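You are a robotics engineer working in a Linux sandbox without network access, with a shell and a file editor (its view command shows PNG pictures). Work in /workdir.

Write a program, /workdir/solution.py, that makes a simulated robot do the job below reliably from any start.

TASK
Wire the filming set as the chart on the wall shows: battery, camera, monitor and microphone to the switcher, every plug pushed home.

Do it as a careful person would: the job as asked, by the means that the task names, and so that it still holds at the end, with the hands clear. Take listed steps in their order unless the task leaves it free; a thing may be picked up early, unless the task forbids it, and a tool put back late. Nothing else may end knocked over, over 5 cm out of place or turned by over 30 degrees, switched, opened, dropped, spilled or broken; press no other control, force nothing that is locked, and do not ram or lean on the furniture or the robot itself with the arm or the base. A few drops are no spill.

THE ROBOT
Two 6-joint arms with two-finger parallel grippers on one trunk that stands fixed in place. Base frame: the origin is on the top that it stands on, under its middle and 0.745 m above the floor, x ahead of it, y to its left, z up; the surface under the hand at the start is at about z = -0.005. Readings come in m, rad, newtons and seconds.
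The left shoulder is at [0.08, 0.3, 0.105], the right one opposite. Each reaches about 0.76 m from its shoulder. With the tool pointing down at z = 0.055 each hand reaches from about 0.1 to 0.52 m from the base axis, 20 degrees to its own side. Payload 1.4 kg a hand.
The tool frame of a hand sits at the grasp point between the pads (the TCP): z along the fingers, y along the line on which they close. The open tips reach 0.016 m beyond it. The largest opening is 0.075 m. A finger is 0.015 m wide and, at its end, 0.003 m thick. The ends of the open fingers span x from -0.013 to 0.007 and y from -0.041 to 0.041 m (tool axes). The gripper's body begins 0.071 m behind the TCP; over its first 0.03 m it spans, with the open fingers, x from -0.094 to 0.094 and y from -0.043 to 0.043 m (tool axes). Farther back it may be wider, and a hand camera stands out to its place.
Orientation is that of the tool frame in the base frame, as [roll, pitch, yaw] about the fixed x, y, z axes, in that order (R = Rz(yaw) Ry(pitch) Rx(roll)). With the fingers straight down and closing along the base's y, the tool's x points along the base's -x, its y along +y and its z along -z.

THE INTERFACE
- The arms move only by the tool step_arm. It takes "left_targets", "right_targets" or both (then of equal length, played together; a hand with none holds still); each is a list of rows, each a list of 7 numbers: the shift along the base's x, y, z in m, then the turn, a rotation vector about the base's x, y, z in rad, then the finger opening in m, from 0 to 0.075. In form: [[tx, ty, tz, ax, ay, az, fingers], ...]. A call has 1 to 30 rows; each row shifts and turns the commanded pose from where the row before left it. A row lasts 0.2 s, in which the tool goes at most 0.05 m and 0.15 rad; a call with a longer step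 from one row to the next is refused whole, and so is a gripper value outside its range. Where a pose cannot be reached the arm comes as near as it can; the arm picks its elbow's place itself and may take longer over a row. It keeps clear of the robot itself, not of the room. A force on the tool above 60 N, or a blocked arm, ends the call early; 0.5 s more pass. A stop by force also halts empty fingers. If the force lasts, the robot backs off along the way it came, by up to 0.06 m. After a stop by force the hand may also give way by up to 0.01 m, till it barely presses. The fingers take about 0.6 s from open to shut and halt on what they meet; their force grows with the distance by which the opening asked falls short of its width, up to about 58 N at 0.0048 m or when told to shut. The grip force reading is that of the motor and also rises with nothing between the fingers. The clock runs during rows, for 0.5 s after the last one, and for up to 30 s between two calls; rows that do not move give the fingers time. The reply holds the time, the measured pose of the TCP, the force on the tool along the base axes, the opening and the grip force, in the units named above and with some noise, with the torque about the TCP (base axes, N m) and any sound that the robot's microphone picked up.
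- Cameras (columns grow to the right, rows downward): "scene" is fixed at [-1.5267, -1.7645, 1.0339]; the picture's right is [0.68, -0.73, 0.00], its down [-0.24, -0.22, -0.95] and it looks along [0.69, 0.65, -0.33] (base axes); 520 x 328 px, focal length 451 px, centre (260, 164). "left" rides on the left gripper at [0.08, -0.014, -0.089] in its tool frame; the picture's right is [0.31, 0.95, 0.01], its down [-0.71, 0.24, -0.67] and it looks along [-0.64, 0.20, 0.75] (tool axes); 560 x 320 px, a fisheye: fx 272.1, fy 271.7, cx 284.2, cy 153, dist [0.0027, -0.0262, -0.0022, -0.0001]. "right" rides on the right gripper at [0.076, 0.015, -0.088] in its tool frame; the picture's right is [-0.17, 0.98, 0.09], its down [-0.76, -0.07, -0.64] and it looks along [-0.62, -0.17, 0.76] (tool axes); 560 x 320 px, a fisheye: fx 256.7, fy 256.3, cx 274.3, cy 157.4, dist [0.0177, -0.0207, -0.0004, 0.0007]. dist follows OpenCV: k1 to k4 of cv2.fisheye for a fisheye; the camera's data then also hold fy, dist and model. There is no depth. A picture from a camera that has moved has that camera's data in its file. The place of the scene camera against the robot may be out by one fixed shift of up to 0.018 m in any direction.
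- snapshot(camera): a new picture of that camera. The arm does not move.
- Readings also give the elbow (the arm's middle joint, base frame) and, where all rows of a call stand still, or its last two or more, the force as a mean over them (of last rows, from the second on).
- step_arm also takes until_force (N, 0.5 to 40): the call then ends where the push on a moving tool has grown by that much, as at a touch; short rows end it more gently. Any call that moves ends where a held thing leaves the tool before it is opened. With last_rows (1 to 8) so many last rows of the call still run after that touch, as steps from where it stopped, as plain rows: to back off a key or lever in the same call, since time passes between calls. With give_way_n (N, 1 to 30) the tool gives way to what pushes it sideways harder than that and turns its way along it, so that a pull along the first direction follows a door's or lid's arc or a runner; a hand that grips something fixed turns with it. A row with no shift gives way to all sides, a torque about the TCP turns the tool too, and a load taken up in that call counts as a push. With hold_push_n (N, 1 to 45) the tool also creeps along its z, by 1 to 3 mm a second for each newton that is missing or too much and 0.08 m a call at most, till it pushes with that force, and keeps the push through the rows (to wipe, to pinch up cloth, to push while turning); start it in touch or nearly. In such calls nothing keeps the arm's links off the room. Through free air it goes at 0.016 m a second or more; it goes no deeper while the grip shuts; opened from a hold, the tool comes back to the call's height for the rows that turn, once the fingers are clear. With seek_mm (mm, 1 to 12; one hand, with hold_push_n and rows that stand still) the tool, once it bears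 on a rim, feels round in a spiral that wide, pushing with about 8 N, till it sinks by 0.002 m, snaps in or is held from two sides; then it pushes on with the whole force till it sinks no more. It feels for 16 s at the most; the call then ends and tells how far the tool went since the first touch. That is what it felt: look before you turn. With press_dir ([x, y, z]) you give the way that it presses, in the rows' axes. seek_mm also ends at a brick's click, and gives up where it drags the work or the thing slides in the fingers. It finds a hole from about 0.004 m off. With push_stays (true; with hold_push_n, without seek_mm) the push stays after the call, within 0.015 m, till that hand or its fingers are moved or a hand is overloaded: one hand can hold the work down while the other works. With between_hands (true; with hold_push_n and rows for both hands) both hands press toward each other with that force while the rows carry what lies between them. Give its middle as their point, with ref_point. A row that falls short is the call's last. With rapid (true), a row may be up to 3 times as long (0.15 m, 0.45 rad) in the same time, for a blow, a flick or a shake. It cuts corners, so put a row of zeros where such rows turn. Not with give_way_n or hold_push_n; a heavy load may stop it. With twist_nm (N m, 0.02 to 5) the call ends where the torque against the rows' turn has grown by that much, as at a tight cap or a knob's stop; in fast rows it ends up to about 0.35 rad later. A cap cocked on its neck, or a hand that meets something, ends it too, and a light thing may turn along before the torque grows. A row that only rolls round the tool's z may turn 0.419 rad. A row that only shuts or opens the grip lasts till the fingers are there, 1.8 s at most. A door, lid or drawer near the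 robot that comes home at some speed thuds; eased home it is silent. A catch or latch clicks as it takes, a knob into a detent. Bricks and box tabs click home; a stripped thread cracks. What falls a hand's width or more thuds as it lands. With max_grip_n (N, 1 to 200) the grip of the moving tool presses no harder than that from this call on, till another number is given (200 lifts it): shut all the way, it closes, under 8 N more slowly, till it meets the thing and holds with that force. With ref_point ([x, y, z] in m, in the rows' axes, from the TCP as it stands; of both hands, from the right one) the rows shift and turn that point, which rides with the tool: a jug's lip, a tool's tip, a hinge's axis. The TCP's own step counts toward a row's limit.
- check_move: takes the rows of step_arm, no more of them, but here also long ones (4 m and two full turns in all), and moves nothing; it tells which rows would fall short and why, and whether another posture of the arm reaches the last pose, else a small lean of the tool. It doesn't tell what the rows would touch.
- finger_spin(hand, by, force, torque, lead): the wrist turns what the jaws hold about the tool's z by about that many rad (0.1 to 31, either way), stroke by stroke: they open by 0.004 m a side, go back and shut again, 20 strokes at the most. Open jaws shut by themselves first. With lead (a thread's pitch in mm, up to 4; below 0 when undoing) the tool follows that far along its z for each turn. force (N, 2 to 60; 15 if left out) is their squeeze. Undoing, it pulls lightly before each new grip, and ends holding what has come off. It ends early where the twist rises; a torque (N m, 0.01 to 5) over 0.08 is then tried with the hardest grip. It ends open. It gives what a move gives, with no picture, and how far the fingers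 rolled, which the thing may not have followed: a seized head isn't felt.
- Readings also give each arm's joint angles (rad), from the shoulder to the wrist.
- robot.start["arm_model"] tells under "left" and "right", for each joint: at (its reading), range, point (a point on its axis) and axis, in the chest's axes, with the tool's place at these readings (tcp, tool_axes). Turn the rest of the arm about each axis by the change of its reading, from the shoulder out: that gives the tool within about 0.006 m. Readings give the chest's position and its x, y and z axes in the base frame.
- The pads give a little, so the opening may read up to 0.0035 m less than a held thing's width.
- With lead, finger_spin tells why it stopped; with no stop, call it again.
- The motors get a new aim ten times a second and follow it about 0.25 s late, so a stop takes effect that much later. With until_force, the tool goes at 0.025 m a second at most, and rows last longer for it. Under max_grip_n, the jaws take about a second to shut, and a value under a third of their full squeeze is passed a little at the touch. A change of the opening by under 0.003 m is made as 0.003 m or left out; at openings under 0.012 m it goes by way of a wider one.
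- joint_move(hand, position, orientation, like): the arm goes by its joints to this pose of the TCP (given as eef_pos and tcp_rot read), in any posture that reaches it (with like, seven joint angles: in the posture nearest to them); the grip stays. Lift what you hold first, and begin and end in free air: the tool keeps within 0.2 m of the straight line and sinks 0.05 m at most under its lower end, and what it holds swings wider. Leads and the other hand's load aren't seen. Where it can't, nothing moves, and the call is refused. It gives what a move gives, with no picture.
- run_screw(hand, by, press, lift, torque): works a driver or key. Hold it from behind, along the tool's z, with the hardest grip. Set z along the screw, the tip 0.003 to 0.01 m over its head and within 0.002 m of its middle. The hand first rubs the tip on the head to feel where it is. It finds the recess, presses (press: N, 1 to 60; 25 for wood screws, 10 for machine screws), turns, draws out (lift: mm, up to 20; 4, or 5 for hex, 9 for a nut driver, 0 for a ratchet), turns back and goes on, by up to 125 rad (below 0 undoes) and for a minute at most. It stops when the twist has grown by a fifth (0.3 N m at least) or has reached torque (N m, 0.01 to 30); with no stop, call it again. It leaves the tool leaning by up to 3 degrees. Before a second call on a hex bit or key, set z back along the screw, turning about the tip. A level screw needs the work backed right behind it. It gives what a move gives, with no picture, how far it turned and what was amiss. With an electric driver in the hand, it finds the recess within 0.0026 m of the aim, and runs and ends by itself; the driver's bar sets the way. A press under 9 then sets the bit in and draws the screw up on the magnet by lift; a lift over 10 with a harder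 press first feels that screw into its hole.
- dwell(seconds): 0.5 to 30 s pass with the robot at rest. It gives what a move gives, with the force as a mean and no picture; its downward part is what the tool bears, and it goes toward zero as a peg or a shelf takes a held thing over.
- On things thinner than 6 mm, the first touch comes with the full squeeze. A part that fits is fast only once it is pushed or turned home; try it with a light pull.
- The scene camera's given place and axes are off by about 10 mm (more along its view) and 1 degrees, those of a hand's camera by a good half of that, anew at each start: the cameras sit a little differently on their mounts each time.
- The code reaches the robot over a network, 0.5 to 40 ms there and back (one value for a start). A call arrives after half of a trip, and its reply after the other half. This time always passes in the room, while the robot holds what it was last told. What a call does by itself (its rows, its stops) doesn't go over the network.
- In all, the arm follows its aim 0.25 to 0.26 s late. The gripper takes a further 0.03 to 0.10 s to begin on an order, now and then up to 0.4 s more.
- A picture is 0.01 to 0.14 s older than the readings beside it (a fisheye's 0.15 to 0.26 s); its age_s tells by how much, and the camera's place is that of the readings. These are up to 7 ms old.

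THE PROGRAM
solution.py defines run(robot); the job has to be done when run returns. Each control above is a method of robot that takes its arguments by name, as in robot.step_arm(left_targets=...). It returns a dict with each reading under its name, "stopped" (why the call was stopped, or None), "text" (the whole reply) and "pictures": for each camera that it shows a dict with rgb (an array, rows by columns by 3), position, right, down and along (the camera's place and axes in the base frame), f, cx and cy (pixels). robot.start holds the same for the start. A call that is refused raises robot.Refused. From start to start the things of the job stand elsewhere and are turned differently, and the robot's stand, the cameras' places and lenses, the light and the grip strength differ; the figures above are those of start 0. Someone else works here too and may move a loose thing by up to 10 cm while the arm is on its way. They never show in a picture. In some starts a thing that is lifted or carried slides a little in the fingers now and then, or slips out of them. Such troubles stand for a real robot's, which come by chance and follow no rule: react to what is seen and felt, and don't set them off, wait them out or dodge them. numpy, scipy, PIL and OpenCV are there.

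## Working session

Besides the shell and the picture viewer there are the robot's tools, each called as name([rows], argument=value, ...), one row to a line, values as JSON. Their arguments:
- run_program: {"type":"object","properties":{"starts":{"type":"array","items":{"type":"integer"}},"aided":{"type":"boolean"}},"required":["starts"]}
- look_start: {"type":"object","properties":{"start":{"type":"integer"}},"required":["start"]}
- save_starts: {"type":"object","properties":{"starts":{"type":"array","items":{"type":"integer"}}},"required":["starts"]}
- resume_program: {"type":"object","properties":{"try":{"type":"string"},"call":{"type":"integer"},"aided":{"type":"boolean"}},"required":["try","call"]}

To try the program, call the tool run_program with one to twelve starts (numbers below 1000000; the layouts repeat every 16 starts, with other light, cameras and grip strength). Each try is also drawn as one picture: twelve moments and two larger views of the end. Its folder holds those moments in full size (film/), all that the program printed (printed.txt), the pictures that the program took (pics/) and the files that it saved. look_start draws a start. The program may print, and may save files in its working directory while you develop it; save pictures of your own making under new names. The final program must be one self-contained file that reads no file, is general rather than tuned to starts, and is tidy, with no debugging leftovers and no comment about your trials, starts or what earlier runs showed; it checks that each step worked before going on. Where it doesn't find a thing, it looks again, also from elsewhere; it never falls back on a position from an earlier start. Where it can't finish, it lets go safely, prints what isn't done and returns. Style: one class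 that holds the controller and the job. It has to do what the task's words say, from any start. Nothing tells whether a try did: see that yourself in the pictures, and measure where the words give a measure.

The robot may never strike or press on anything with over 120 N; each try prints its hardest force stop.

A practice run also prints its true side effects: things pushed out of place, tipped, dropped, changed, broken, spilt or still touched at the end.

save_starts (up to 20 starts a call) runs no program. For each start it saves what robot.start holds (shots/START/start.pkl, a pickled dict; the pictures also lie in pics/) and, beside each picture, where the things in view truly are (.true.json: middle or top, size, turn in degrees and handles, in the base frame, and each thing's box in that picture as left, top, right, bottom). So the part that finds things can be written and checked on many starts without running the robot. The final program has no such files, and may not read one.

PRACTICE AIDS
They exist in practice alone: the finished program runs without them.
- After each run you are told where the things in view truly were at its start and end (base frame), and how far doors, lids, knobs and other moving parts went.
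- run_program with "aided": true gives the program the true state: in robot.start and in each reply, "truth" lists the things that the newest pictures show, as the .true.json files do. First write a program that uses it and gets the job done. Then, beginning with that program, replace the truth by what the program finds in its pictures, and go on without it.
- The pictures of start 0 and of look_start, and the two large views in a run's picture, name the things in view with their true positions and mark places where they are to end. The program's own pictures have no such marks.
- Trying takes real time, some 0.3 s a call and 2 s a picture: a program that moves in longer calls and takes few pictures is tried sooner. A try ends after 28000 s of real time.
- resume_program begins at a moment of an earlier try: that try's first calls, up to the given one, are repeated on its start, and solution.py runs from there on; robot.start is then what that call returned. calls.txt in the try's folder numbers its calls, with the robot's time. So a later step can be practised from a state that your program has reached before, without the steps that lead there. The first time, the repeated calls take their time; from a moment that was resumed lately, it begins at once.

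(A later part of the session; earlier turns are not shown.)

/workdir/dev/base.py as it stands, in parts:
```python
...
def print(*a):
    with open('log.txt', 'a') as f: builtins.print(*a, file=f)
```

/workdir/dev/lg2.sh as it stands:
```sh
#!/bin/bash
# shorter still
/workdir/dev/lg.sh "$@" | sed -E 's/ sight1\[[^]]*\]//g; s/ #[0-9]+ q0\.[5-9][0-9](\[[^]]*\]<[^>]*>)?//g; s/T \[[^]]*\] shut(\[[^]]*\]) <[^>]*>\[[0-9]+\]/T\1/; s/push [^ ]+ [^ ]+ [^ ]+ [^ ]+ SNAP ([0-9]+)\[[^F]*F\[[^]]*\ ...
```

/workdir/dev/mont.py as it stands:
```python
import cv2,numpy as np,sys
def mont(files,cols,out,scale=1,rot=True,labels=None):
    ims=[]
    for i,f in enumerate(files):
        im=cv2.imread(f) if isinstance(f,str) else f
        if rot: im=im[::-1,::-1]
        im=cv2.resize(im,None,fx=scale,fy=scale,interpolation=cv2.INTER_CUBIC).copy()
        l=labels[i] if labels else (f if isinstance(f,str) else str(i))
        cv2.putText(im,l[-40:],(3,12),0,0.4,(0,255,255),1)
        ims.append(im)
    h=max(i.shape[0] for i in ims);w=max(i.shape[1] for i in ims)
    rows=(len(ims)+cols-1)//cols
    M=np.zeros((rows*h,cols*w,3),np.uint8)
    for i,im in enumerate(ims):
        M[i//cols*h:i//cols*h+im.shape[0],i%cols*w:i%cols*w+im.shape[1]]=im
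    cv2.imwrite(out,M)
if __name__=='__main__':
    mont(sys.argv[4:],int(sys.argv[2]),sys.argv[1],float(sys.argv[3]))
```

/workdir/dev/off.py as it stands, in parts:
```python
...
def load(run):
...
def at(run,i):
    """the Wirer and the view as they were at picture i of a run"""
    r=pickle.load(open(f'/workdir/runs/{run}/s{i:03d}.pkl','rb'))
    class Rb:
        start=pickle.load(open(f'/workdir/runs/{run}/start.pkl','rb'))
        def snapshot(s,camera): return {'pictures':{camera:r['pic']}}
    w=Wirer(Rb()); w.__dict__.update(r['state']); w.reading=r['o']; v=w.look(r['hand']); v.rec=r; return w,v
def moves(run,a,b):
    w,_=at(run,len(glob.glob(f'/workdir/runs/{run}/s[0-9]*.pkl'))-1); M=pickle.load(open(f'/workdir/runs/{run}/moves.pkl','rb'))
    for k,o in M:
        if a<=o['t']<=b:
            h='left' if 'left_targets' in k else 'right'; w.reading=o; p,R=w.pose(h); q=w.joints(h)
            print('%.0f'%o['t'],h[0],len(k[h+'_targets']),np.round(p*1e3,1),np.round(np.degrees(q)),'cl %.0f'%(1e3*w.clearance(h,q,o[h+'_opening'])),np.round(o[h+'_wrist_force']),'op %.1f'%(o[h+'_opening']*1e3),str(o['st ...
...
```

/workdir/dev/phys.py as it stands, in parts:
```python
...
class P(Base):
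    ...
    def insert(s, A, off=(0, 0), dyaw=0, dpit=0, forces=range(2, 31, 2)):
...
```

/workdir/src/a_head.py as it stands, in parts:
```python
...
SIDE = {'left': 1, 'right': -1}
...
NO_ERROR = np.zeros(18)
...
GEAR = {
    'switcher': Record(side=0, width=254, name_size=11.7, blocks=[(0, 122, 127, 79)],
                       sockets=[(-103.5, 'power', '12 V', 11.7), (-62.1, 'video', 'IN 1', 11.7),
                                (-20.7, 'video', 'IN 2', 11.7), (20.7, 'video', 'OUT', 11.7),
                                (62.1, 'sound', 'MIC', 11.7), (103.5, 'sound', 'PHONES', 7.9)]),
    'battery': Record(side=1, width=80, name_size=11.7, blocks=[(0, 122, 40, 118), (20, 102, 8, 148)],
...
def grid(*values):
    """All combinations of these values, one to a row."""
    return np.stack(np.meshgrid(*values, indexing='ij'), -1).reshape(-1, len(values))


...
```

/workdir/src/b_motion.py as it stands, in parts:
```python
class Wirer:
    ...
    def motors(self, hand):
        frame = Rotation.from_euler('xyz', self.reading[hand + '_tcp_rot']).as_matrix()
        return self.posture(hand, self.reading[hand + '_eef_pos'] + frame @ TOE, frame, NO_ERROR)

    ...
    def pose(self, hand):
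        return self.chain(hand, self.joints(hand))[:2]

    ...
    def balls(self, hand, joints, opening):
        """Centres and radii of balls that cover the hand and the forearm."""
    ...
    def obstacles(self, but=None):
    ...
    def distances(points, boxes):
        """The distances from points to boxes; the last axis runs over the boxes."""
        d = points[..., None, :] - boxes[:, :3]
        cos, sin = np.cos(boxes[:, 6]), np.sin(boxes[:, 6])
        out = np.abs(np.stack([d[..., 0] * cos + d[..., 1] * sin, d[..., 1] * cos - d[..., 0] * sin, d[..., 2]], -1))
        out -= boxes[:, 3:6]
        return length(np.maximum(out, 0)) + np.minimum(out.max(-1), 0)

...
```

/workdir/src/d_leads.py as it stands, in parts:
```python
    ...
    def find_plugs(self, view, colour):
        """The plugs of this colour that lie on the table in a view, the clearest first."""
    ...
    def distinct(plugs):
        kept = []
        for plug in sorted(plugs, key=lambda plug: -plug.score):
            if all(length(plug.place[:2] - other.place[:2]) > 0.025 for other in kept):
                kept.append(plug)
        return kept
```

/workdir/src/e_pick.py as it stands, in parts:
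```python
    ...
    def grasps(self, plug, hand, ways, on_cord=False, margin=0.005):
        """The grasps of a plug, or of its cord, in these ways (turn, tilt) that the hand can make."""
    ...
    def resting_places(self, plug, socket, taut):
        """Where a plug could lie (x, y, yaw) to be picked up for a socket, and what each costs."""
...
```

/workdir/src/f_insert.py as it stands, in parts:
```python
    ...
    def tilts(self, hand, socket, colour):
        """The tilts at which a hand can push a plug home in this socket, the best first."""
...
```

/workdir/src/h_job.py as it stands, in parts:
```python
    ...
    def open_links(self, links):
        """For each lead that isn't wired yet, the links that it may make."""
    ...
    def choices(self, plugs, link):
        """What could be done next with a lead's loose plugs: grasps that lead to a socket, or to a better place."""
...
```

View /workdir/view/lay0.png

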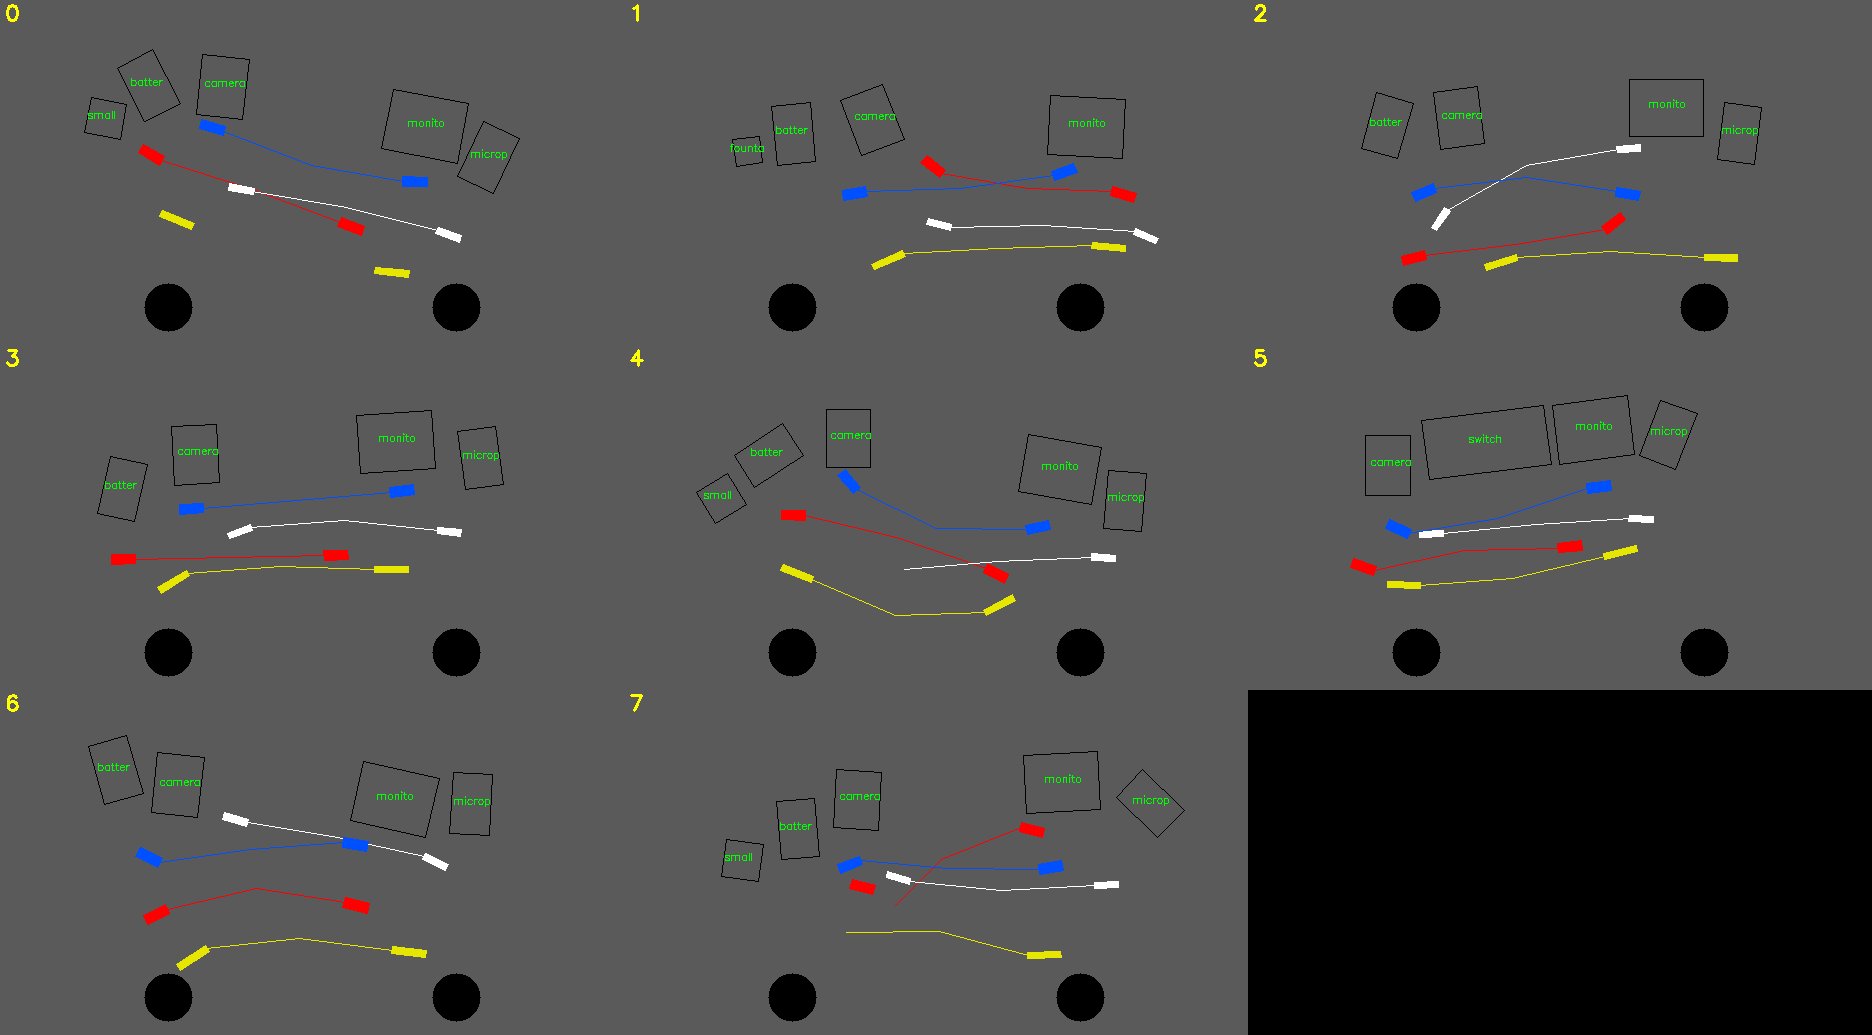

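```bash
cd /workdir && cat dev/lg.sh; for s in 5 6; do echo "== $s"; dev/lg2.sh 027_start$s | cut -c1-260; done
```

```text
#!/bin/bash
# one line per action
for r in "$@"; do echo "=== $r"; grep -v '^cal' /workdir/runs/$r/log.txt | tr '\n' ' ' | sed -E 's/ +/ /g; s/ search/\nS/g; s/! [0-9]+ snap None \[[^]]*\]//g; s/ call [0-9]+//g; s/ t[0-9]+ / /g; s/take True/T/g; s/take False/F/g; s/ None//g; s/==> //g; s/[(]'"'"'switcher'"'"', //g; s/, '"'"'(VIDEO|SOUND|12 V)'"'"'[)]//g; s/['"'"'()]//g; s/ way//g; s/ cost / c/g' | sed -E 's/^(S #[0-9]+) ([wrby]\[[^D]*){3,}DO/\1 .. DO/; s/DO #[0-9]+ //'; echo; done
== 5
=== 027_start5

S #25 DO STAND battery [-117 314]<81> [-140 346]<1> shut[11.2] ~ battery [414 509 88] [440 487 8]
S #28 DO STAND microphone [-157 -332]<-25> [-139 -368]<0> shut[33.5] ~ microphone [513 -226 -21] [534 -228 4]
S #33 left blue [317 339] <70> <0 43> camera c3.6 T[19.2] SNAP14 SEATED ~ camera [449 358 0] [473 358 0]
S #37 b[371 8]<-55>0.97 left blue [371 8] <-55> <0 37> IN 2 c0.9 T[19.2] SNAP12 SEATED
S #41 left red [279 -25] <-71> <0 37> monitor c5.1 T[19.0] SNAP10 SEATED
S #45 r[244 262]<68>1.00 left red [244 262] <68> <0 37> OUT c5.6 T[19.2] ! 246 stopped in row 5 left hand: the arm was blocked [push, push, press, press] #46 q0.44 #47 q0.45[-3.7 0.6 -5.4]<-1 -0> push [-0.3 1.6 2.2]<3 5> 28[-5.7 10.7 -6.0][-5.7 8.6 -4.3]<0 4>F
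S #62 r[241 256]<65>1.00 left red [241 256] <65> <0 37> OUT c0.8 NO TRAVEL #62 left [253 126 117] [229 231 43] <-29 -20 135 66 22 -94> at [205 200 46] take F - NO TRAVEL #62 left [205 200 46] [220 100 120] <-46 4 98 77 0 -31> at [246 130 116] look_at
S #63 r[241 256]<63>1.00 left red [241 256] <63> <-180 3> to [230 220]<110> c2.9 NO TRAVEL #63 left [246 130 116] [243 259 43] <-26 -20 136 64 -2 91> at [242 218 45] take F - NO TRAVEL #63 left [242 218 45] [220 100 120] <-46 4 98 77 0 -31> at [224 141 113] lo
S #73 r[245 261]<67>1.00 left red [245 261] <67> <0 37> OUT c0.8 T[19.2] SNAP8 SEATED ! 427 stopped in row 6 right hand: the arm was blocked [push, push, press, press] push [8.5 0.6 1.3]<0 1> 28[-1.7 -1.3 1.3][8.4 -0.4 0.4]<0 -1>F[-3 2 7] PRESS_HOME #78 monito
S #83 b[351 282]<25>0.95 left blue [351 282] <25> <0 43> camera c0.5 T[19.0] sight0[0.0 0.0 0.0] - NO TRAVEL #87 left [237 536 140] [226 635 140] <71 30 59 100 -27 111> at [237 536 140] look_at
S #89 b[353 284]<22>0.95 DO STAND camera [-148 171]<26> [-148 201]<-0> shut[59.0] ~ camera [451 336 34] [446 339 7]
S #92 b[352 285]<18>0.94 left blue [352 285] <18> <0 43> camera c0.5 T[19.2] -
S #95 left blue [355 290] <20> <0 43> camera c0.5 T[19.2] -
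S #107 left blue [365 293] <20> <0 43> camera c0.5 T[19.0] -
S #110 left blue [333 280] <47> <0 32> cord to [319 229]<45> c5.6 T[2.2] -
S #112 left blue [337 251] <43> <0 32> cord to [213 425]<110> c4.6 F [-0.0 0.3 1.5] shut[0.3] -
S #114 left blue [342 257] <40> <0 32> cord to [185 427]<114> c4.1 T[2.5] -
S #125 left blue [207 438] <70> <0 3> to [170 460]<114> c3.5 T[19.2] - END seated 3 calls 665 pics 126 t 1115 real 1846 
== 6
=== 027_start6

S #26 DO STAND battery [-130 344]<20> [-142 345]<0> shut[11.4] ~ battery [533 409 16] [521 390 -4]
S #32 left blue [352 342] <56> <0 43> camera c3.7 T[19.5] SNAP24 SEATED ~ camera [502 280 -6] [535 276 -6]
S #37 b[366 -62]<-67>0.96 left blue [366 -62] <-67> <0 37> IN 2 c1.1 T[19.6] SNAP18 SEATED ~ switcher [495 66 -6] [511 64 -6]
S #46 left red [250 -87] <-99> <0 37> monitor c7.6 T[19.6] push [-7.0 0.3 0.2]<0 -1> 28[28.0 -2.0 1.9][4.4 -0.5 0.4]<-8 -5>F[-22 -1 3] after [5.9 -0.1 0.9] true [5.1 -1.0 1.3]<-3 -3> ~ monitor [472 -172 -13] [460 -168 -14] after [6.0 0.3 0.7] true [4.0 0.2 0.8
S #54 r[243 215]<101>0.97 right red [243 215] <101> <0 37> OUT c0.8 T[19.9] SNAP16 SEATED
S #60 left yellow [153 -187] <-96> <0 32> to [290 -240]<-37> c10.0 T[12.2] -
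S #67 right yellow [293 -246] <-46> <0 37> microphone c5.6 T[12.0] SNAP24 SEATED
S #71 y[163 19]<98>0.99 right yellow [163 19] <98> <0 37> MIC c0.8 T[12.2] SNAP24 SEATED
S #84 w[428 170]<65>0.89 w[343 -261]<-109>0.69
S #94 w[431 173]<76>0.92 w[343 -262]<-109>0.67
S #104 w[429 170]<65>0.91 w[343 -262]<-109>0.67
S #114 w[432 172]<73>0.93 w[342 -262]<-110>0.71
S #124 w[428 167]<63>0.89 w[343 -262]<-109>0.67
S #134 w[432 172]<72>0.92 w[343 -262]<-109>0.68
S #144 w[428 166]<61>0.91 w[343 -261]<-109>0.73
S #154 w[431 172]<71>0.90
S #164 w[429 169]<67>0.91 w[342 -261]<-109>0.70
S #174 w[431 173]<72>0.91 w[343 -262]<-107>0.69
S #184 w[426 168]<69>0.90 w[343 -260]<-106>0.68
S #194 w[432 172]<72>0.90 w[343 -262]<-109>0.67 END seated 6 calls 676 pics 194 t 1291 real 1534 
```

```bash
cd /workdir && sed -n '/#45 t/,/search #83/p' runs/027_start5/log.txt | cut -c1-230; cat dev/show.py; OMP_NUM_THREADS=1 python dev/show.py 027_start5 "[44,45,46,47,48,49,50,51,52]" 1 3
```

```text
DO call 211 #45 t370 left red [244 262] <68> way <0 37>  ('switcher', 'OUT') cost 5.6
  take True [0.1 -0.4 4.8] shut[19.2] <0 37>[38]
    ! 246 None stopped in row 5 (left hand): the arm was blocked; the commanded pose is now the measured  ['push', 'push', 'press', 'press']
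    #46 q0.44 sight1[0.2 -0.8 0.8] #47 q0.45[-3.7 0.6 -5.4]<-1 -0> push [-0.3 1.6 2.2]<3 5>  28[-5.7 10.7 -6.0][-5.7 8.6 -4.3]<0 4>F[-0 -0 -0]
    after  sight1[12.1 -5.6 -0.1] [-19.1 5.6 -3.1] true [-15.8 9.9 1.0]<2 7>
    ! 269 None stopped in row 6 (left hand): the arm was blocked; the commanded pose is now the measured  ['push', 'push', 'press', 'press']
    #49 q0.43 sight1[0.8 1.0 -0.3] #50 q0.45[-3.3 0.6 -5.1]<-1 5> push [-0.5 2.7 1.9]<2 2>  28[-10.4 10.6 -4.3][-10.3 9.9 -5.9]<3 -2>F[0 -1 2]
    after  sight1[9.7 -5.8 -0.0] [-16.7 5.8 -0.7] true [-12.5 8.6 -0.1]<4 2>
    ! 296 None stopped in row 6 (left hand): the arm was blocked; the commanded pose is now the measured  ['push', 'push', 'press', 'press']
    #52 q0.53 sight1[0.6 1.0 -0.3] #53 q0.52[-2.3 0.8 -4.8]<-1 12> push [0.1 2.8 -3.3]<1 -3>  28[-8.9 7.3 -1.0][-6.4 8.1 -8.1]<0 -7>F[0 -0 1]
    after  sight1[9.9 -6.6 0.2] [-16.9 6.6 -1.5] true [-14.4 8.5 -4.2]<1 -5>
    ! 323 None stopped in row 6 (left hand): the arm was blocked; the commanded pose is now the measured  ['push', 'push', 'press', 'press']
    #55 q0.46 sight1[1.0 1.2 -0.0] #56 q0.48[-3.3 0.5 -4.9]<-1 10> push [0.2 3.7 -0.5]<1 -1>  28[-11.0 7.3 -1.5][-8.2 9.9 -6.1]<-1 -7>F[-0 0 -1]
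    after  sight1[10.0 -6.8 0.1] [-17.0 6.8 -0.7] true [-13.3 9.4 -2.8]<1 -4>
    ! 346 None stopped in row 5 (left hand): the arm was blocked; the commanded pose is now the measured  ['push', 'push', 'press', 'press']
    #58 q0.46 sight1[0.7 0.7 0.0] #59 q0.47[-3.2 0.4 -5.1]<-1 10> push [-0.2 0.8 -1.9]<1 -2>  28[-7.4 7.4 -2.0][-4.6 5.5 -5.2]<-1 -5>F[1 0 -0]
    after  sight1[10.0 -4.4 -0.0] [-17.0 4.4 -0.6] true [-13.5 7.0 -2.9]<0 -2>
  ==> -
    NO TRAVEL #61 left [237 244 36] [220 100 120] <-46 4 98 77 0 -31> at [253 126 117] look_at
      ~ switcher [497 153 7] [485 146 13]
      ~ camera [473 358 0] [463 340 32]
 search #62 r[241 256]<65>1.00
DO call 356 #62 t564 left red [241 256] <65> way <0 37>  ('switcher', 'OUT') cost 0.8
    NO TRAVEL #62 left [253 126 117] [229 231 43] <-29 -20 135 66 22 -94> at [205 200 46] take
  take False  None
  ==> -
    NO TRAVEL #62 left [205 200 46] [220 100 120] <-46 4 98 77 0 -31> at [246 130 116] look_at
 search #63 r[241 256]<63>1.00
DO call 359 #63 t573 left red [241 256] <63> way <-180 3>  to [230 220]<110> cost 2.9
    NO TRAVEL #63 left [246 130 116] [243 259 43] <-26 -20 136 64 -2 91> at [242 218 45] take
  take False  None
  ==> -
    NO TRAVEL #63 left [242 218 45] [220 100 120] <-46 4 98 77 0 -31> at [224 141 113] look_at
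      ~ switcher [485 146 13] [468 139 10]
      ~ camera [463 340 32] [451 336 34]
    ! 363 pop None ['look_from', 'look_at', 'travel', 'travel']
    NO TRAVEL #64 left [224 141 113] [220 160 120] <-45 -4 106 77 0 15> at [189 139 129] look_at
 search #73 r[245 261]<67>1.00
DO call 382 #73 t631 left red [245 261] <67> way <0 37>  ('switcher', 'OUT') cost 0.8
  take True [0.1 0.9 4.5] shut[19.2] <0 37>[29]
    ! 404 snap None ['push', 'push', 'press', 'press']
    #74 q0.69 sight1[0.4 -0.1 -0.1] #75 q0.66[-0.4 0.7 0.0]<-0 1> push [-1.3 0.2 -0.0]<1 0> SNAP 8[9.6 0.3 0.9][7.9 0.3 1.0]<1 0>F[-10 0 3]
  ==> SEATED
    ! 427 None stopped in row 6 (right hand): the arm was blocked; the commanded pose is now the measured ['push', 'push', 'press', 'press']
    push [8.5 0.6 1.3]<0 1>  28[-1.7 -1.3 1.3][8.4 -0.4 0.4]<0 -1>F[-3 2 7]
  PRESS_HOME #78 ('monitor', 'VIDEO') False  shut[19.2]
    ! 458 None stopped in row 7 (left hand): the arm was blocked; the commanded pose is now the measured  ['push', 'push', 'press', 'press']
    push [7.9 -0.2 1.0]<0 0>  36[39.6 7.6 0.4][7.2 -0.1 0.7]<2 -3>F[-4 -1 6]
      ~ switcher [468 139 10] [502 144 6]
  PRESS_HOME #80 ('switcher', 'OUT') False  shut[19.2]
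    ! 466 None stopped in row 2 (left hand): the force on the tool passed its limit at 75 N (the readings ['press_home', 'press_home', 'settle', 'shift']
    ! 467 None stopped in row 3 (left hand): the force on the tool passed its limit at 95 N (the readings ['press_home', 'press_home', 'settle', 'shift']
  PRESS_HOME #82 ('camera', 'VIDEO') True  shut[0.0]
 search #83 b[351 282]<25>0.95
import sys,pickle,numpy as np; sys.path.insert(0,'/workdir/dev')
from mont import mont
import glob
run=sys.argv[1]; idx=list(eval(sys.argv[2])); sc=float(sys.argv[3]); cols=int(sys.argv[4]); crop=eval(sys.argv[5]) if len(sys.argv)>5 else (0,320,0,560)
L=[pickle.load(open(f'/workdir/runs/{run}/s{i:03d}.pkl','rb')) for i in idx]
mont([(255*(r['pic']['rgb'][crop[0]:crop[1],crop[2]:crop[3],::-1]/255.)**0.75).astype(np.uint8) for r in L],cols,'/workdir/view/a.png',sc,labels=[f"{i} {r['hand'][0]} {r['tag']}" for i,r in zip(idx,L)])
```

View /workdir/view/a.png

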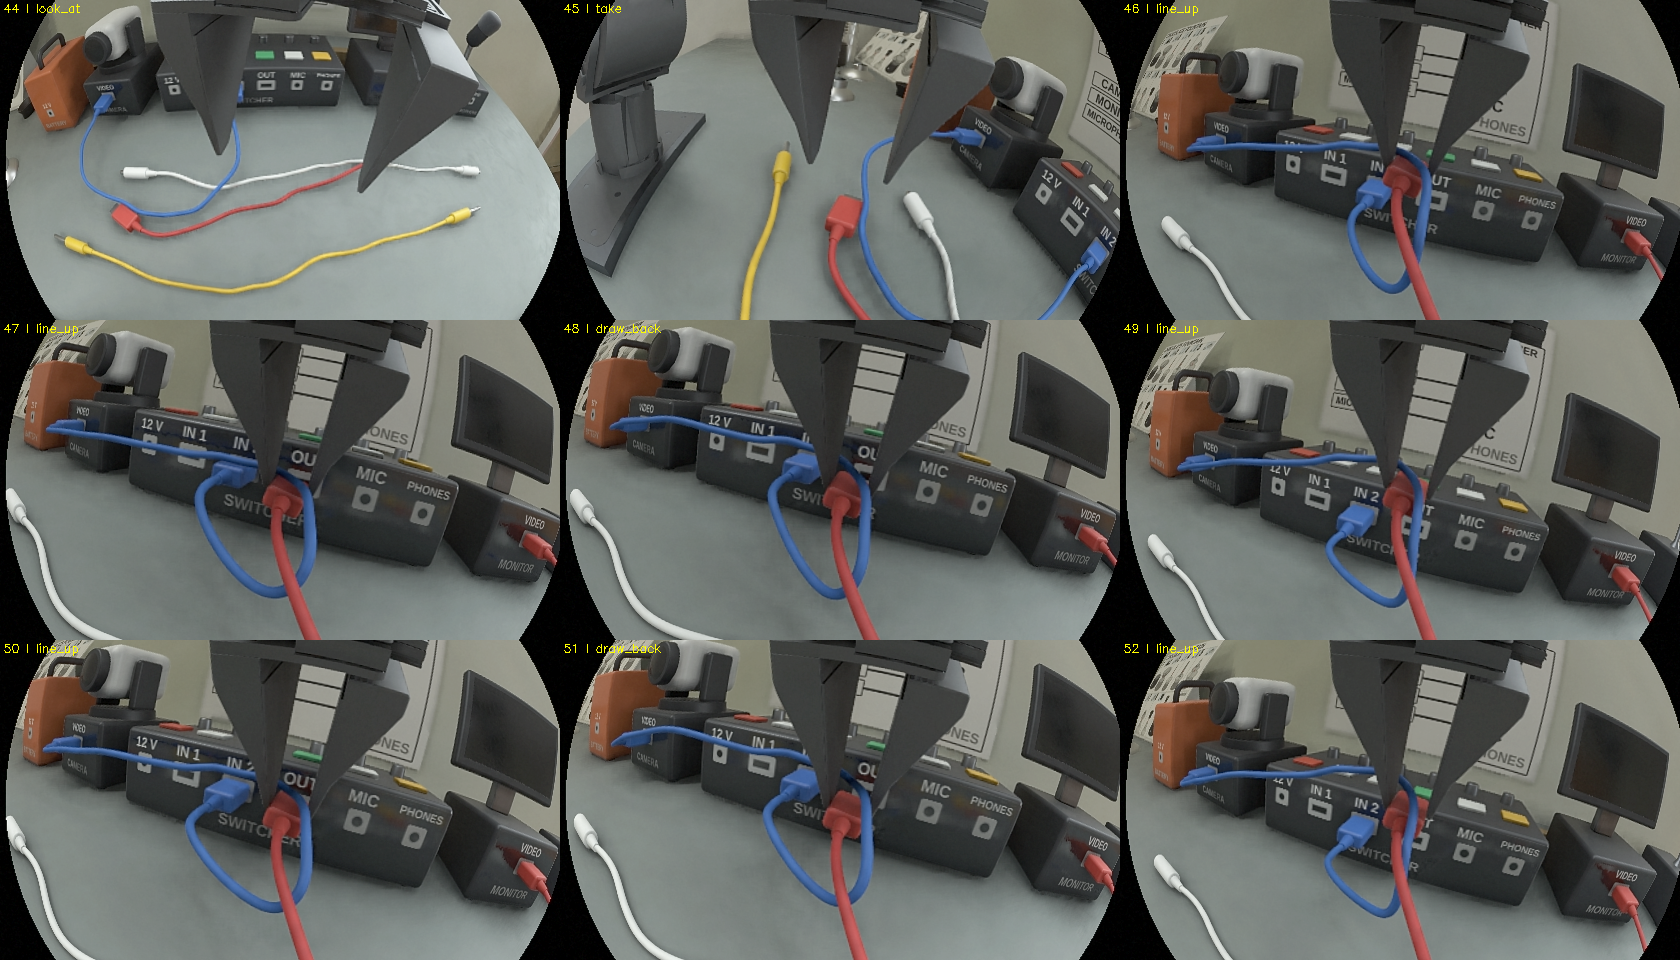

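```bash
cd /workdir && OMP_NUM_THREADS=1 python dev/show.py 027_start5 "[60,61,62,63,64,80]" 1 3
```

```text
(no output)
```

View /workdir/view/a.png

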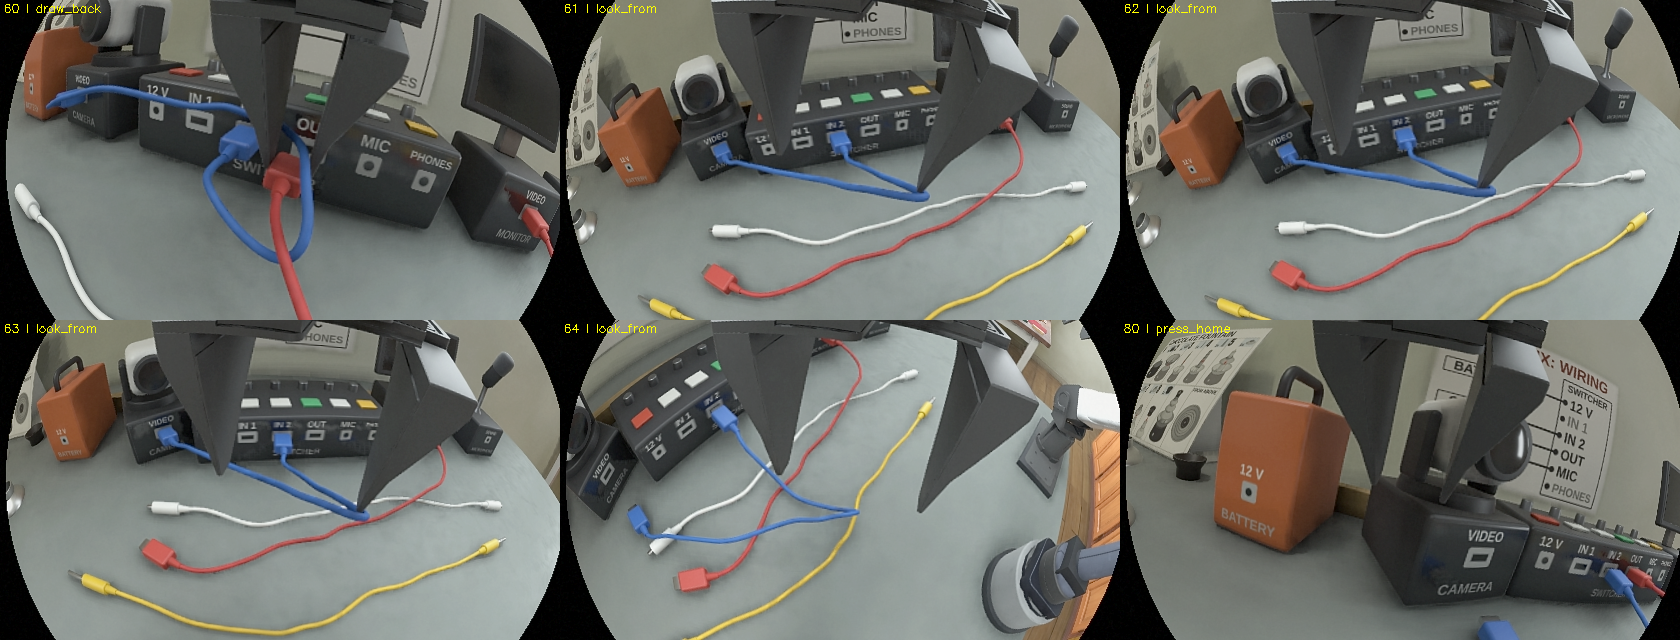

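```bash
cd /workdir && cat > dev/t30.py <<'E'
"""t30.py RUN first last colour : choices at a search made of these pictures"""
import sys; sys.path.insert(0,'/workdir/dev')
from off import *
run,a,b,col=sys.argv[1],int(sys.argv[2]),int(sys.argv[3]),sys.argv[4]
w,_=at(run,b); V=[at(run,i)[1] for i in range(a,b+1)]
P=[]
for v in V: P=w.distinct(P+w.find_plugs(v,col))
for p in P: print(np.round(p.place*[1e3,1e3,57.3]),'%.2f'%p.score,len(p.cord))
P=P[:2-list(w.seated.values()).count(col)]
links=[((n,GEAR[n].sockets[0][2]),('switcher',l)) for n,l in dict(battery='12 V',camera='IN 2',monitor='OUT',microphone='MIC').items()]
for link in w.open_links(links)[col]:
    print(link,[[len(w.tilts(h,s,col)) for h in SIDE] for s in link])
    C=w.choices(P,link)
    for p in P:
        print(' plug',np.round(p.place*[1e3,1e3,57.3]),'side',p.side,'rests',[len(w.resting_places(p,s,False)[0]) for s in link],'grasps',[[len(w.grasps(p,h,grid([0,np.pi],[.05,.55]),c)) for c in (False,True)] for h in SIDE])
    for c in sorted(C,key=lambda c:c.cost)[:6]: print('  ',c.hand,np.round(c.spot*[1e3,1e3,57.3]),np.round(np.degrees(c.way)),c.on_cord,[np.round(g[0]*1e3) for g in c.goals],'%.1f'%c.cost)
E
export OMP_NUM_THREADS=1; python dev/t30.py 027_start6 74 83 white; python dev/t30.py 027_start6 27 31 white;  python dev/t30.py 027_start5 44 44 red; python dev/show.py 027_start6 "[28,29,31,74,75,77]" 1 3; for s in 9 12; do dev/lg2.sh 027_start$s | cut -c1-200 | tail -n +8 | head -14; done
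```

```text
[431. 173.  71.] 0.88 27
[ 343. -261.  252.] 0.69 4
(('battery', '12 V'), ('switcher', '12 V')) [[2, 0], [4, 0]]
 plug [431. 173.  71.] side 1 rests [29, 44] grasps [[0, 0], [0, 0]]
 plug [ 343. -261.  252.] side -1 rests [0, 0] grasps [[0, 0], [2, 4]]
[ 341. -257. -118.] 0.99 8
[427. 163.  76.] 0.86 9
(('battery', '12 V'), ('switcher', '12 V')) [[2, 0], [4, 0]]
 plug [ 341. -257. -118.] side -1 rests [0, 0] grasps [[0, 0], [2, 2]]
 plug [427. 163.  76.] side 1 rests [17, 30] grasps [[0, 0], [0, 0]]
[244. 262.  68.] 1.00 26
(('monitor', 'VIDEO'), ('switcher', 'OUT')) [[4, 4], [4, 4]]
 plug [244. 262.  68.] side 1 rests [112, 116] grasps [[6, 42], [0, 28]]
   left [244. 262.  68.] [ 0. 37.] False [] 5.6
   left [233. 224.  84.] [180.   3.] True [array([248., 120., -12.])] 6.0
   left [233. 224.  84.] [180.  32.] True [array([248., 120., -12.])] 6.0
   right [236. 204. 104.] [ 0. 32.] True [array([257., 102., -12.])] 6.3
   left [233. 224.  84.] [0. 3.] True [array([328., 202., -12.])] 6.4
   right [287.  96. 120.] [0. 3.] True [array([308., -11., -12.])] 7.4
S #56 left white [326 326] <57> <0 43> battery c4.7 T[12.5] SNAP8 SEATED
S #60 w[230 -63]<-84>0.91 left white [230 -63] <-84> <0 43> 12 V c0.7 T[12.5] SNAP8 SEATED
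S #69 right blue [279 -175] <-87> <-180 3> cord to [187 -316]<-78> c9.3 T[3.0] -
S #73 right blue [183 -374] <-90> <0 37> monitor c4.2 T[20.1] SNAP10 SEATED
S #77 b[329 45]<48>0.99 left blue [329 45] <48> <0 37> OUT c0.7 T[20.1] SNAP8 SEATED
S #86 y[152 51]<67>1.01 y[146 -373]<-101>0.99 right yellow [146 -373] <-101> <0 3> to [200 -400]<-79> c9.7 NO TRAVEL #86 right [222 -201 120] [148 -364 47] <-53 -33 141 71 -1 48> at [148 -362 97] take
S #89 y[147 -374]<-102>0.99 y[152 57]<66>0.99 right yellow [152 57] <66> <0 37> MIC c11.0 T[12.2] SNAP12 SEATED
S #95 y[148 -389]<-78>1.00 left yellow [146 -213] <-114> <0 32> cord to [153 -162]<-66> c9.0 T[1.9] -
S #100 y[147 -348]<100>0.93
S #103 y[145 -353]<-79>1.00 NO TRAVEL #112 right [220 -338 120] [240 -340 120] <-22 -12 112 80 0 43> at [220 -338 120] look_at
S #113 y[145 -352]<-81>1.00
S #114 y[146 -330]<-87>0.85
S #117 y[145 -352]<-80>1.00
S #118 y[147 -346]<105>0.92 NO TRAVEL #127 right [219 -337 122] [240 -340 120] <-22 -12 112 80 0 43> at [219 -337 122] look_at
S #43 right yellow [231 -317] <-84> <0 37> microphone c6.4 T[12.0] SNAP8 SEATED
S #47 y[227 -8]<102>0.98 right yellow [227 -8] <102> <0 37> MIC c0.7 T[12.0] SNAP10 SEATED
S #60 left red [287 239] <114> <-180 3> cord to [244 339]<69> c9.3 T[2.1] -
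S #63 left red [244 374] <85> <0 43> camera c4.7 T[18.7] SNAP8 SEATED
S #68 r[301 -54]<-88>0.95 left red [299 -13] <-84> <0 32> cord to [185 42]<-109> c4.0 T[3.4] -
S #71 r[163 -17]<-107>1.00 left red [163 -17] <-107> <0 37> IN 2 c4.7 T[19.5] SNAP8 SEATED
S #84 w[288 185]<46>1.00 w[230 622]<-91>0.81 left white [288 185] <46> <0 37> 12 V c9.2 T[11.7] SNAP6 SEATED
S #97 w[231 622]<-97>0.80 left white [233 672] <-93> <-180 3> cord to [218 327]<78> c9.2 F [1.8 -2.2 25.2] -
S #108 w[306 456]<-111>0.94 left white [306 456] <-111> <-180 3> to [260 360]<73> c7.5 F -
S #119
S #129
S #139
S #149 w[305 456]<-114>0.95 left white [300 495] <-34> <0 32> cord to [221 338]<78> c7.2 F -
S #160
```

View /workdir/view/a.png

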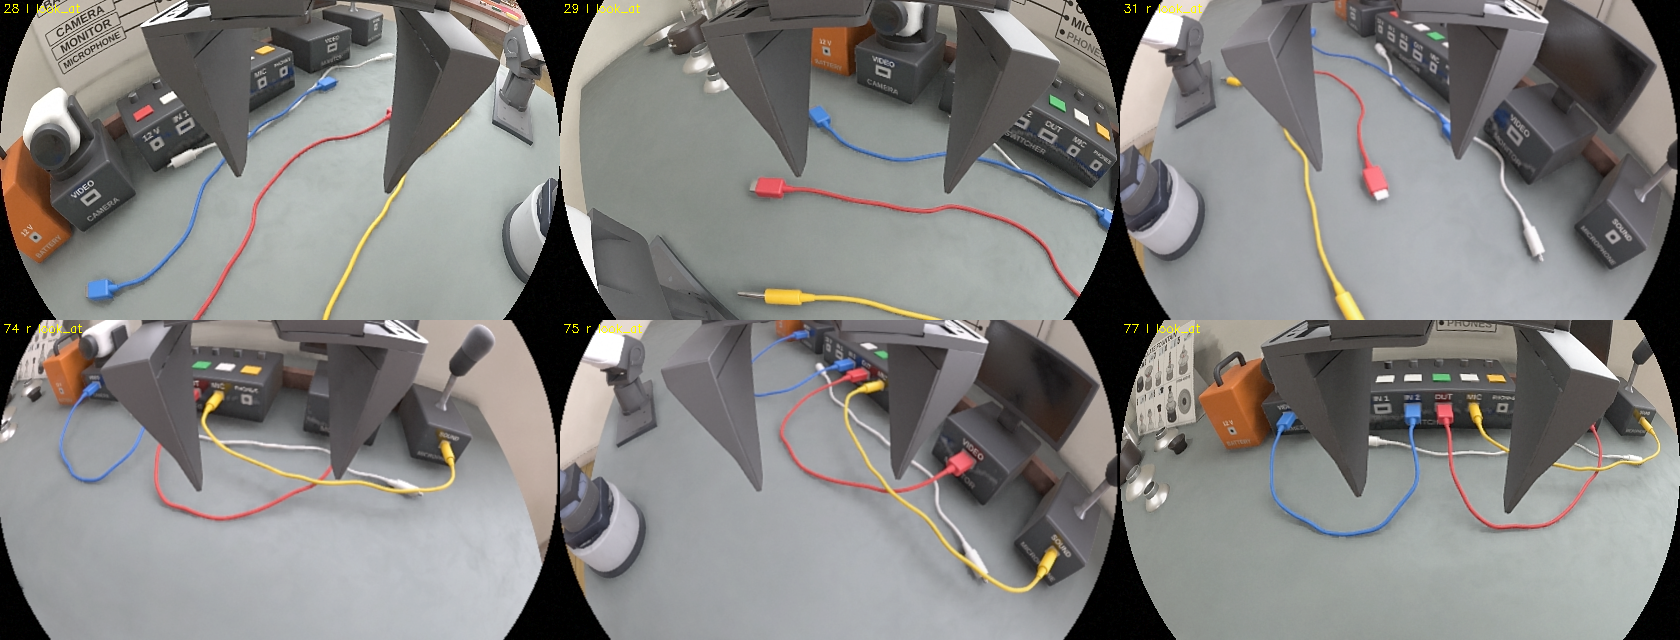

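```bash
cd /workdir && cat dev/t15.py; export OMP_NUM_THREADS=1; grep -m3 -n search runs/027_start12/log.txt | cut -c1-300; grep ^cal runs/027_start12/log.txt | tail -1; python dev/t15.py "[('027_start12',i,'white') for i in (74,75,78,83,107,87)]"
```

```text
import sys; sys.path.insert(0,'/workdir/dev')
from off import *
from mont import mont
I=[];L=[]
for run,i,c in eval(sys.argv[1]):
    w,v=at(run,i); P=w.find_plugs(v,c); im=(255*(v.rgb[...,::-1]/255)**0.75); im=im*(0.35+0.65*v.bare[...,None]); im=im.astype(np.uint8).copy()
    cs,_=cv2.findContours(np.uint8(v.paints[c]>0.5),cv2.RETR_LIST,cv2.CHAIN_APPROX_NONE); cv2.drawContours(im,cs,-1,(255,0,255),1)
    for p in P:
        pts=np.r_[p.place[:2],w.table+.0065]+w.plug_shape(c)@turn(-p.place[2]*UP); cv2.polylines(im,[cv2.convexHull(w.project(v,w.eye(v),pts).round().astype(np.int32))],True,(0,255,0),1)
    I.append(im); L.append(f'{run[-2:]} {i} {c} '+' '.join('%.2f'%p.score for p in P))
mont(I,2,'/workdir/view/a.png',float(sys.argv[2]) if len(sys.argv)>2 else 1,labels=L)
3: search #23 w[411 -301]<-86>0.92 w[316 130]<92>0.90 r[329 -154]<-95>0.97 r[266 273]<118>0.92 b[390 -134]<-66>1.00 b[353 274]<98>0.88 y[231 -317]<-84>1.00 y[202 124]<110>0.98
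6: search #29 w[315 125]<95>0.92 w[411 -301]<-87>0.89 r[265 273]<116>1.01 r[326 -159]<-92>0.99 b[354 277]<99>1.00 b[390 -134]<-65>0.99 y[231 -317]<-83>1.00 y[202 125]<108>0.98
9: search #32 w[411 -301]<-87>0.90 w[316 128]<91>0.89 r[328 -154]<-100>0.99 r[265 272]<117>0.93 b[390 -134]<-59>0.99 b[353 274]<94>0.90 y[231 -318]<-85>1.01 y[201 124]<109>0.99
cal k 0.983 table -6.5 mon[477 -178]<9> cam[373 245]<3> swi[442 38]<10> bat[296 377]<0> mic[483 -311]<-17>
```

View /workdir/view/a.png

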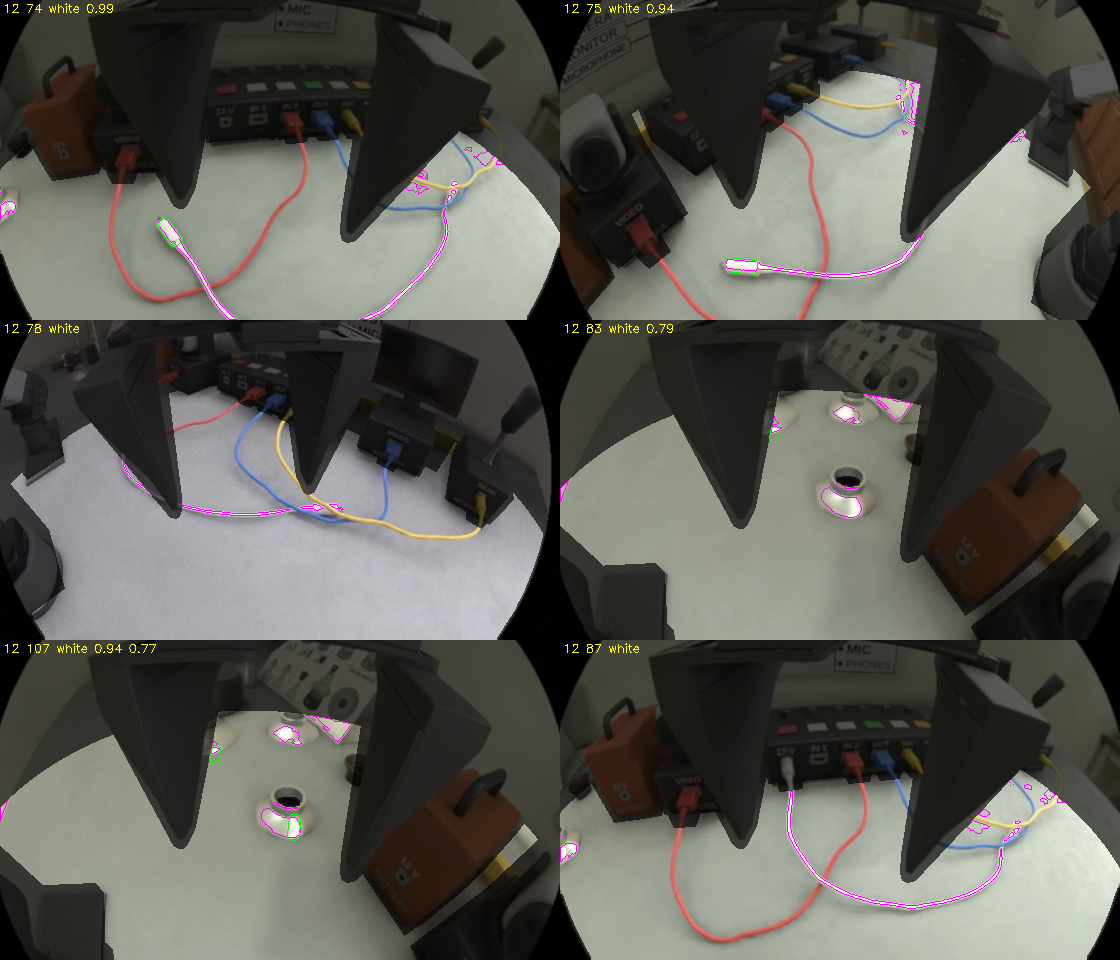

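```bash
cd /workdir && cp -r src keep/src027 && cat > dev/t31.py <<'E'
import sys; sys.path.insert(0,'/workdir/dev')
from off import *
import os
R=[]
for f in sorted(glob.glob('/workdir/runs/02[27]_*/moves.pkl')):
    run=f.split('/')[-2]; w,_=at(run,len(glob.glob(f'/workdir/runs/{run}/s[0-9]*.pkl'))-1); B=w.obstacles()[:6]; w.error={h:NO_ERROR for h in SIDE}; prev=None
    for k,o in pickle.load(open(f,'rb')):
        h='left' if 'left_targets' in k else 'right'; w.reading=o; q=w.motors(h); c,r=w.balls(h,q,o[h+'_opening']); D=w.distances(c,B)-r[:,None]; i,j=np.unravel_index(D.argmin(),D.shape)
        if prev is not None:
            miss=np.array(o[h+'_eef_pos'])-prev[h+'_eef_pos']-np.sum(k[h+'_targets'],0)[:3]
            if D.min()<.03: R.append((round(D.min()*1e3),run[-7:],round(o['t']),h[0],int(i),int(j),np.round(miss*1e3).tolist(),np.round(w.pose(h)[0]*1e3).tolist()))
        prev=o
seen=set()
for r in sorted(R):
    key=(r[1],r[2]//15)
    if key not in seen and len(seen)<22: print(*r)
    seen.add(key)
E
OMP_NUM_THREADS=1 python dev/t31.py
```

```text
1 _start2 383 l 32 3 [-4.0, 4.0, -4.0] [197.0, 230.0, 43.0]
8 start13 885 r 32 5 [-1.0, 1.0, 6.0] [216.0, -250.0, 17.0]
8 start13 946 r 32 5 [-0.0, -1.0, 8.0] [219.0, -253.0, 19.0]
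9 _start1 708 l 32 0 [-1.0, 0.0, 1.0] [207.0, 49.0, 5.0]
9 start13 488 r 32 5 [-3.0, 4.0, -2.0] [247.0, -400.0, 79.0]
9 start13 495 r 32 5 [-11.0, 6.0, 38.0] [247.0, -400.0, 79.0]
9 start13 764 r 32 5 [1.0, 2.0, -0.0] [240.0, -413.0, 55.0]
10 _start1 700 l 32 0 [0.0, -2.0, -1.0] [187.0, 49.0, 54.0]
10 _start9 534 r 24 5 [0.0, -1.0, 0.0] [189.0, -318.0, -1.0]
11 start13 944 r 32 5 [-2.0, -0.0, 2.0] [213.0, -260.0, 50.0]
14 _start7 746 r 22 5 [0.0, -0.0, 3.0] [160.0, -239.0, 54.0]
14 start13 772 r 32 5 [-0.0, 0.0, -1.0] [260.0, -417.0, 65.0]
15 start14 595 l 32 3 [3.0, -2.0, 4.0] [274.0, 365.0, 71.0]
16 _start9 661 r 18 5 [0.0, 1.0, 50.0] [141.0, -363.0, 99.0]
17 start13 883 r 32 5 [-1.0, -0.0, -0.0] [214.0, -258.0, 48.0]
18 _start2 780 r 32 5 [0.0, -1.0, -1.0] [183.0, -216.0, 16.0]
18 _start9 555 r 23 5 [0.0, 4.0, 14.0] [181.0, -345.0, 65.0]
18 start13 780 r 32 5 [6.0, 16.0, 38.0] [276.0, -362.0, 80.0]
19 _start1 525 r 25 5 [-2.0, 1.0, -0.0] [184.0, -348.0, 14.0]
20 _start7 754 r 32 5 [-5.0, -1.0, -1.0] [154.0, -229.0, 2.0]
20 _start9 742 l 21 5 [1.0, -0.0, -1.0] [158.0, -197.0, 55.0]
21 _start2 779 r 32 5 [-0.0, -0.0, 1.0] [181.0, -217.0, 56.0]
```

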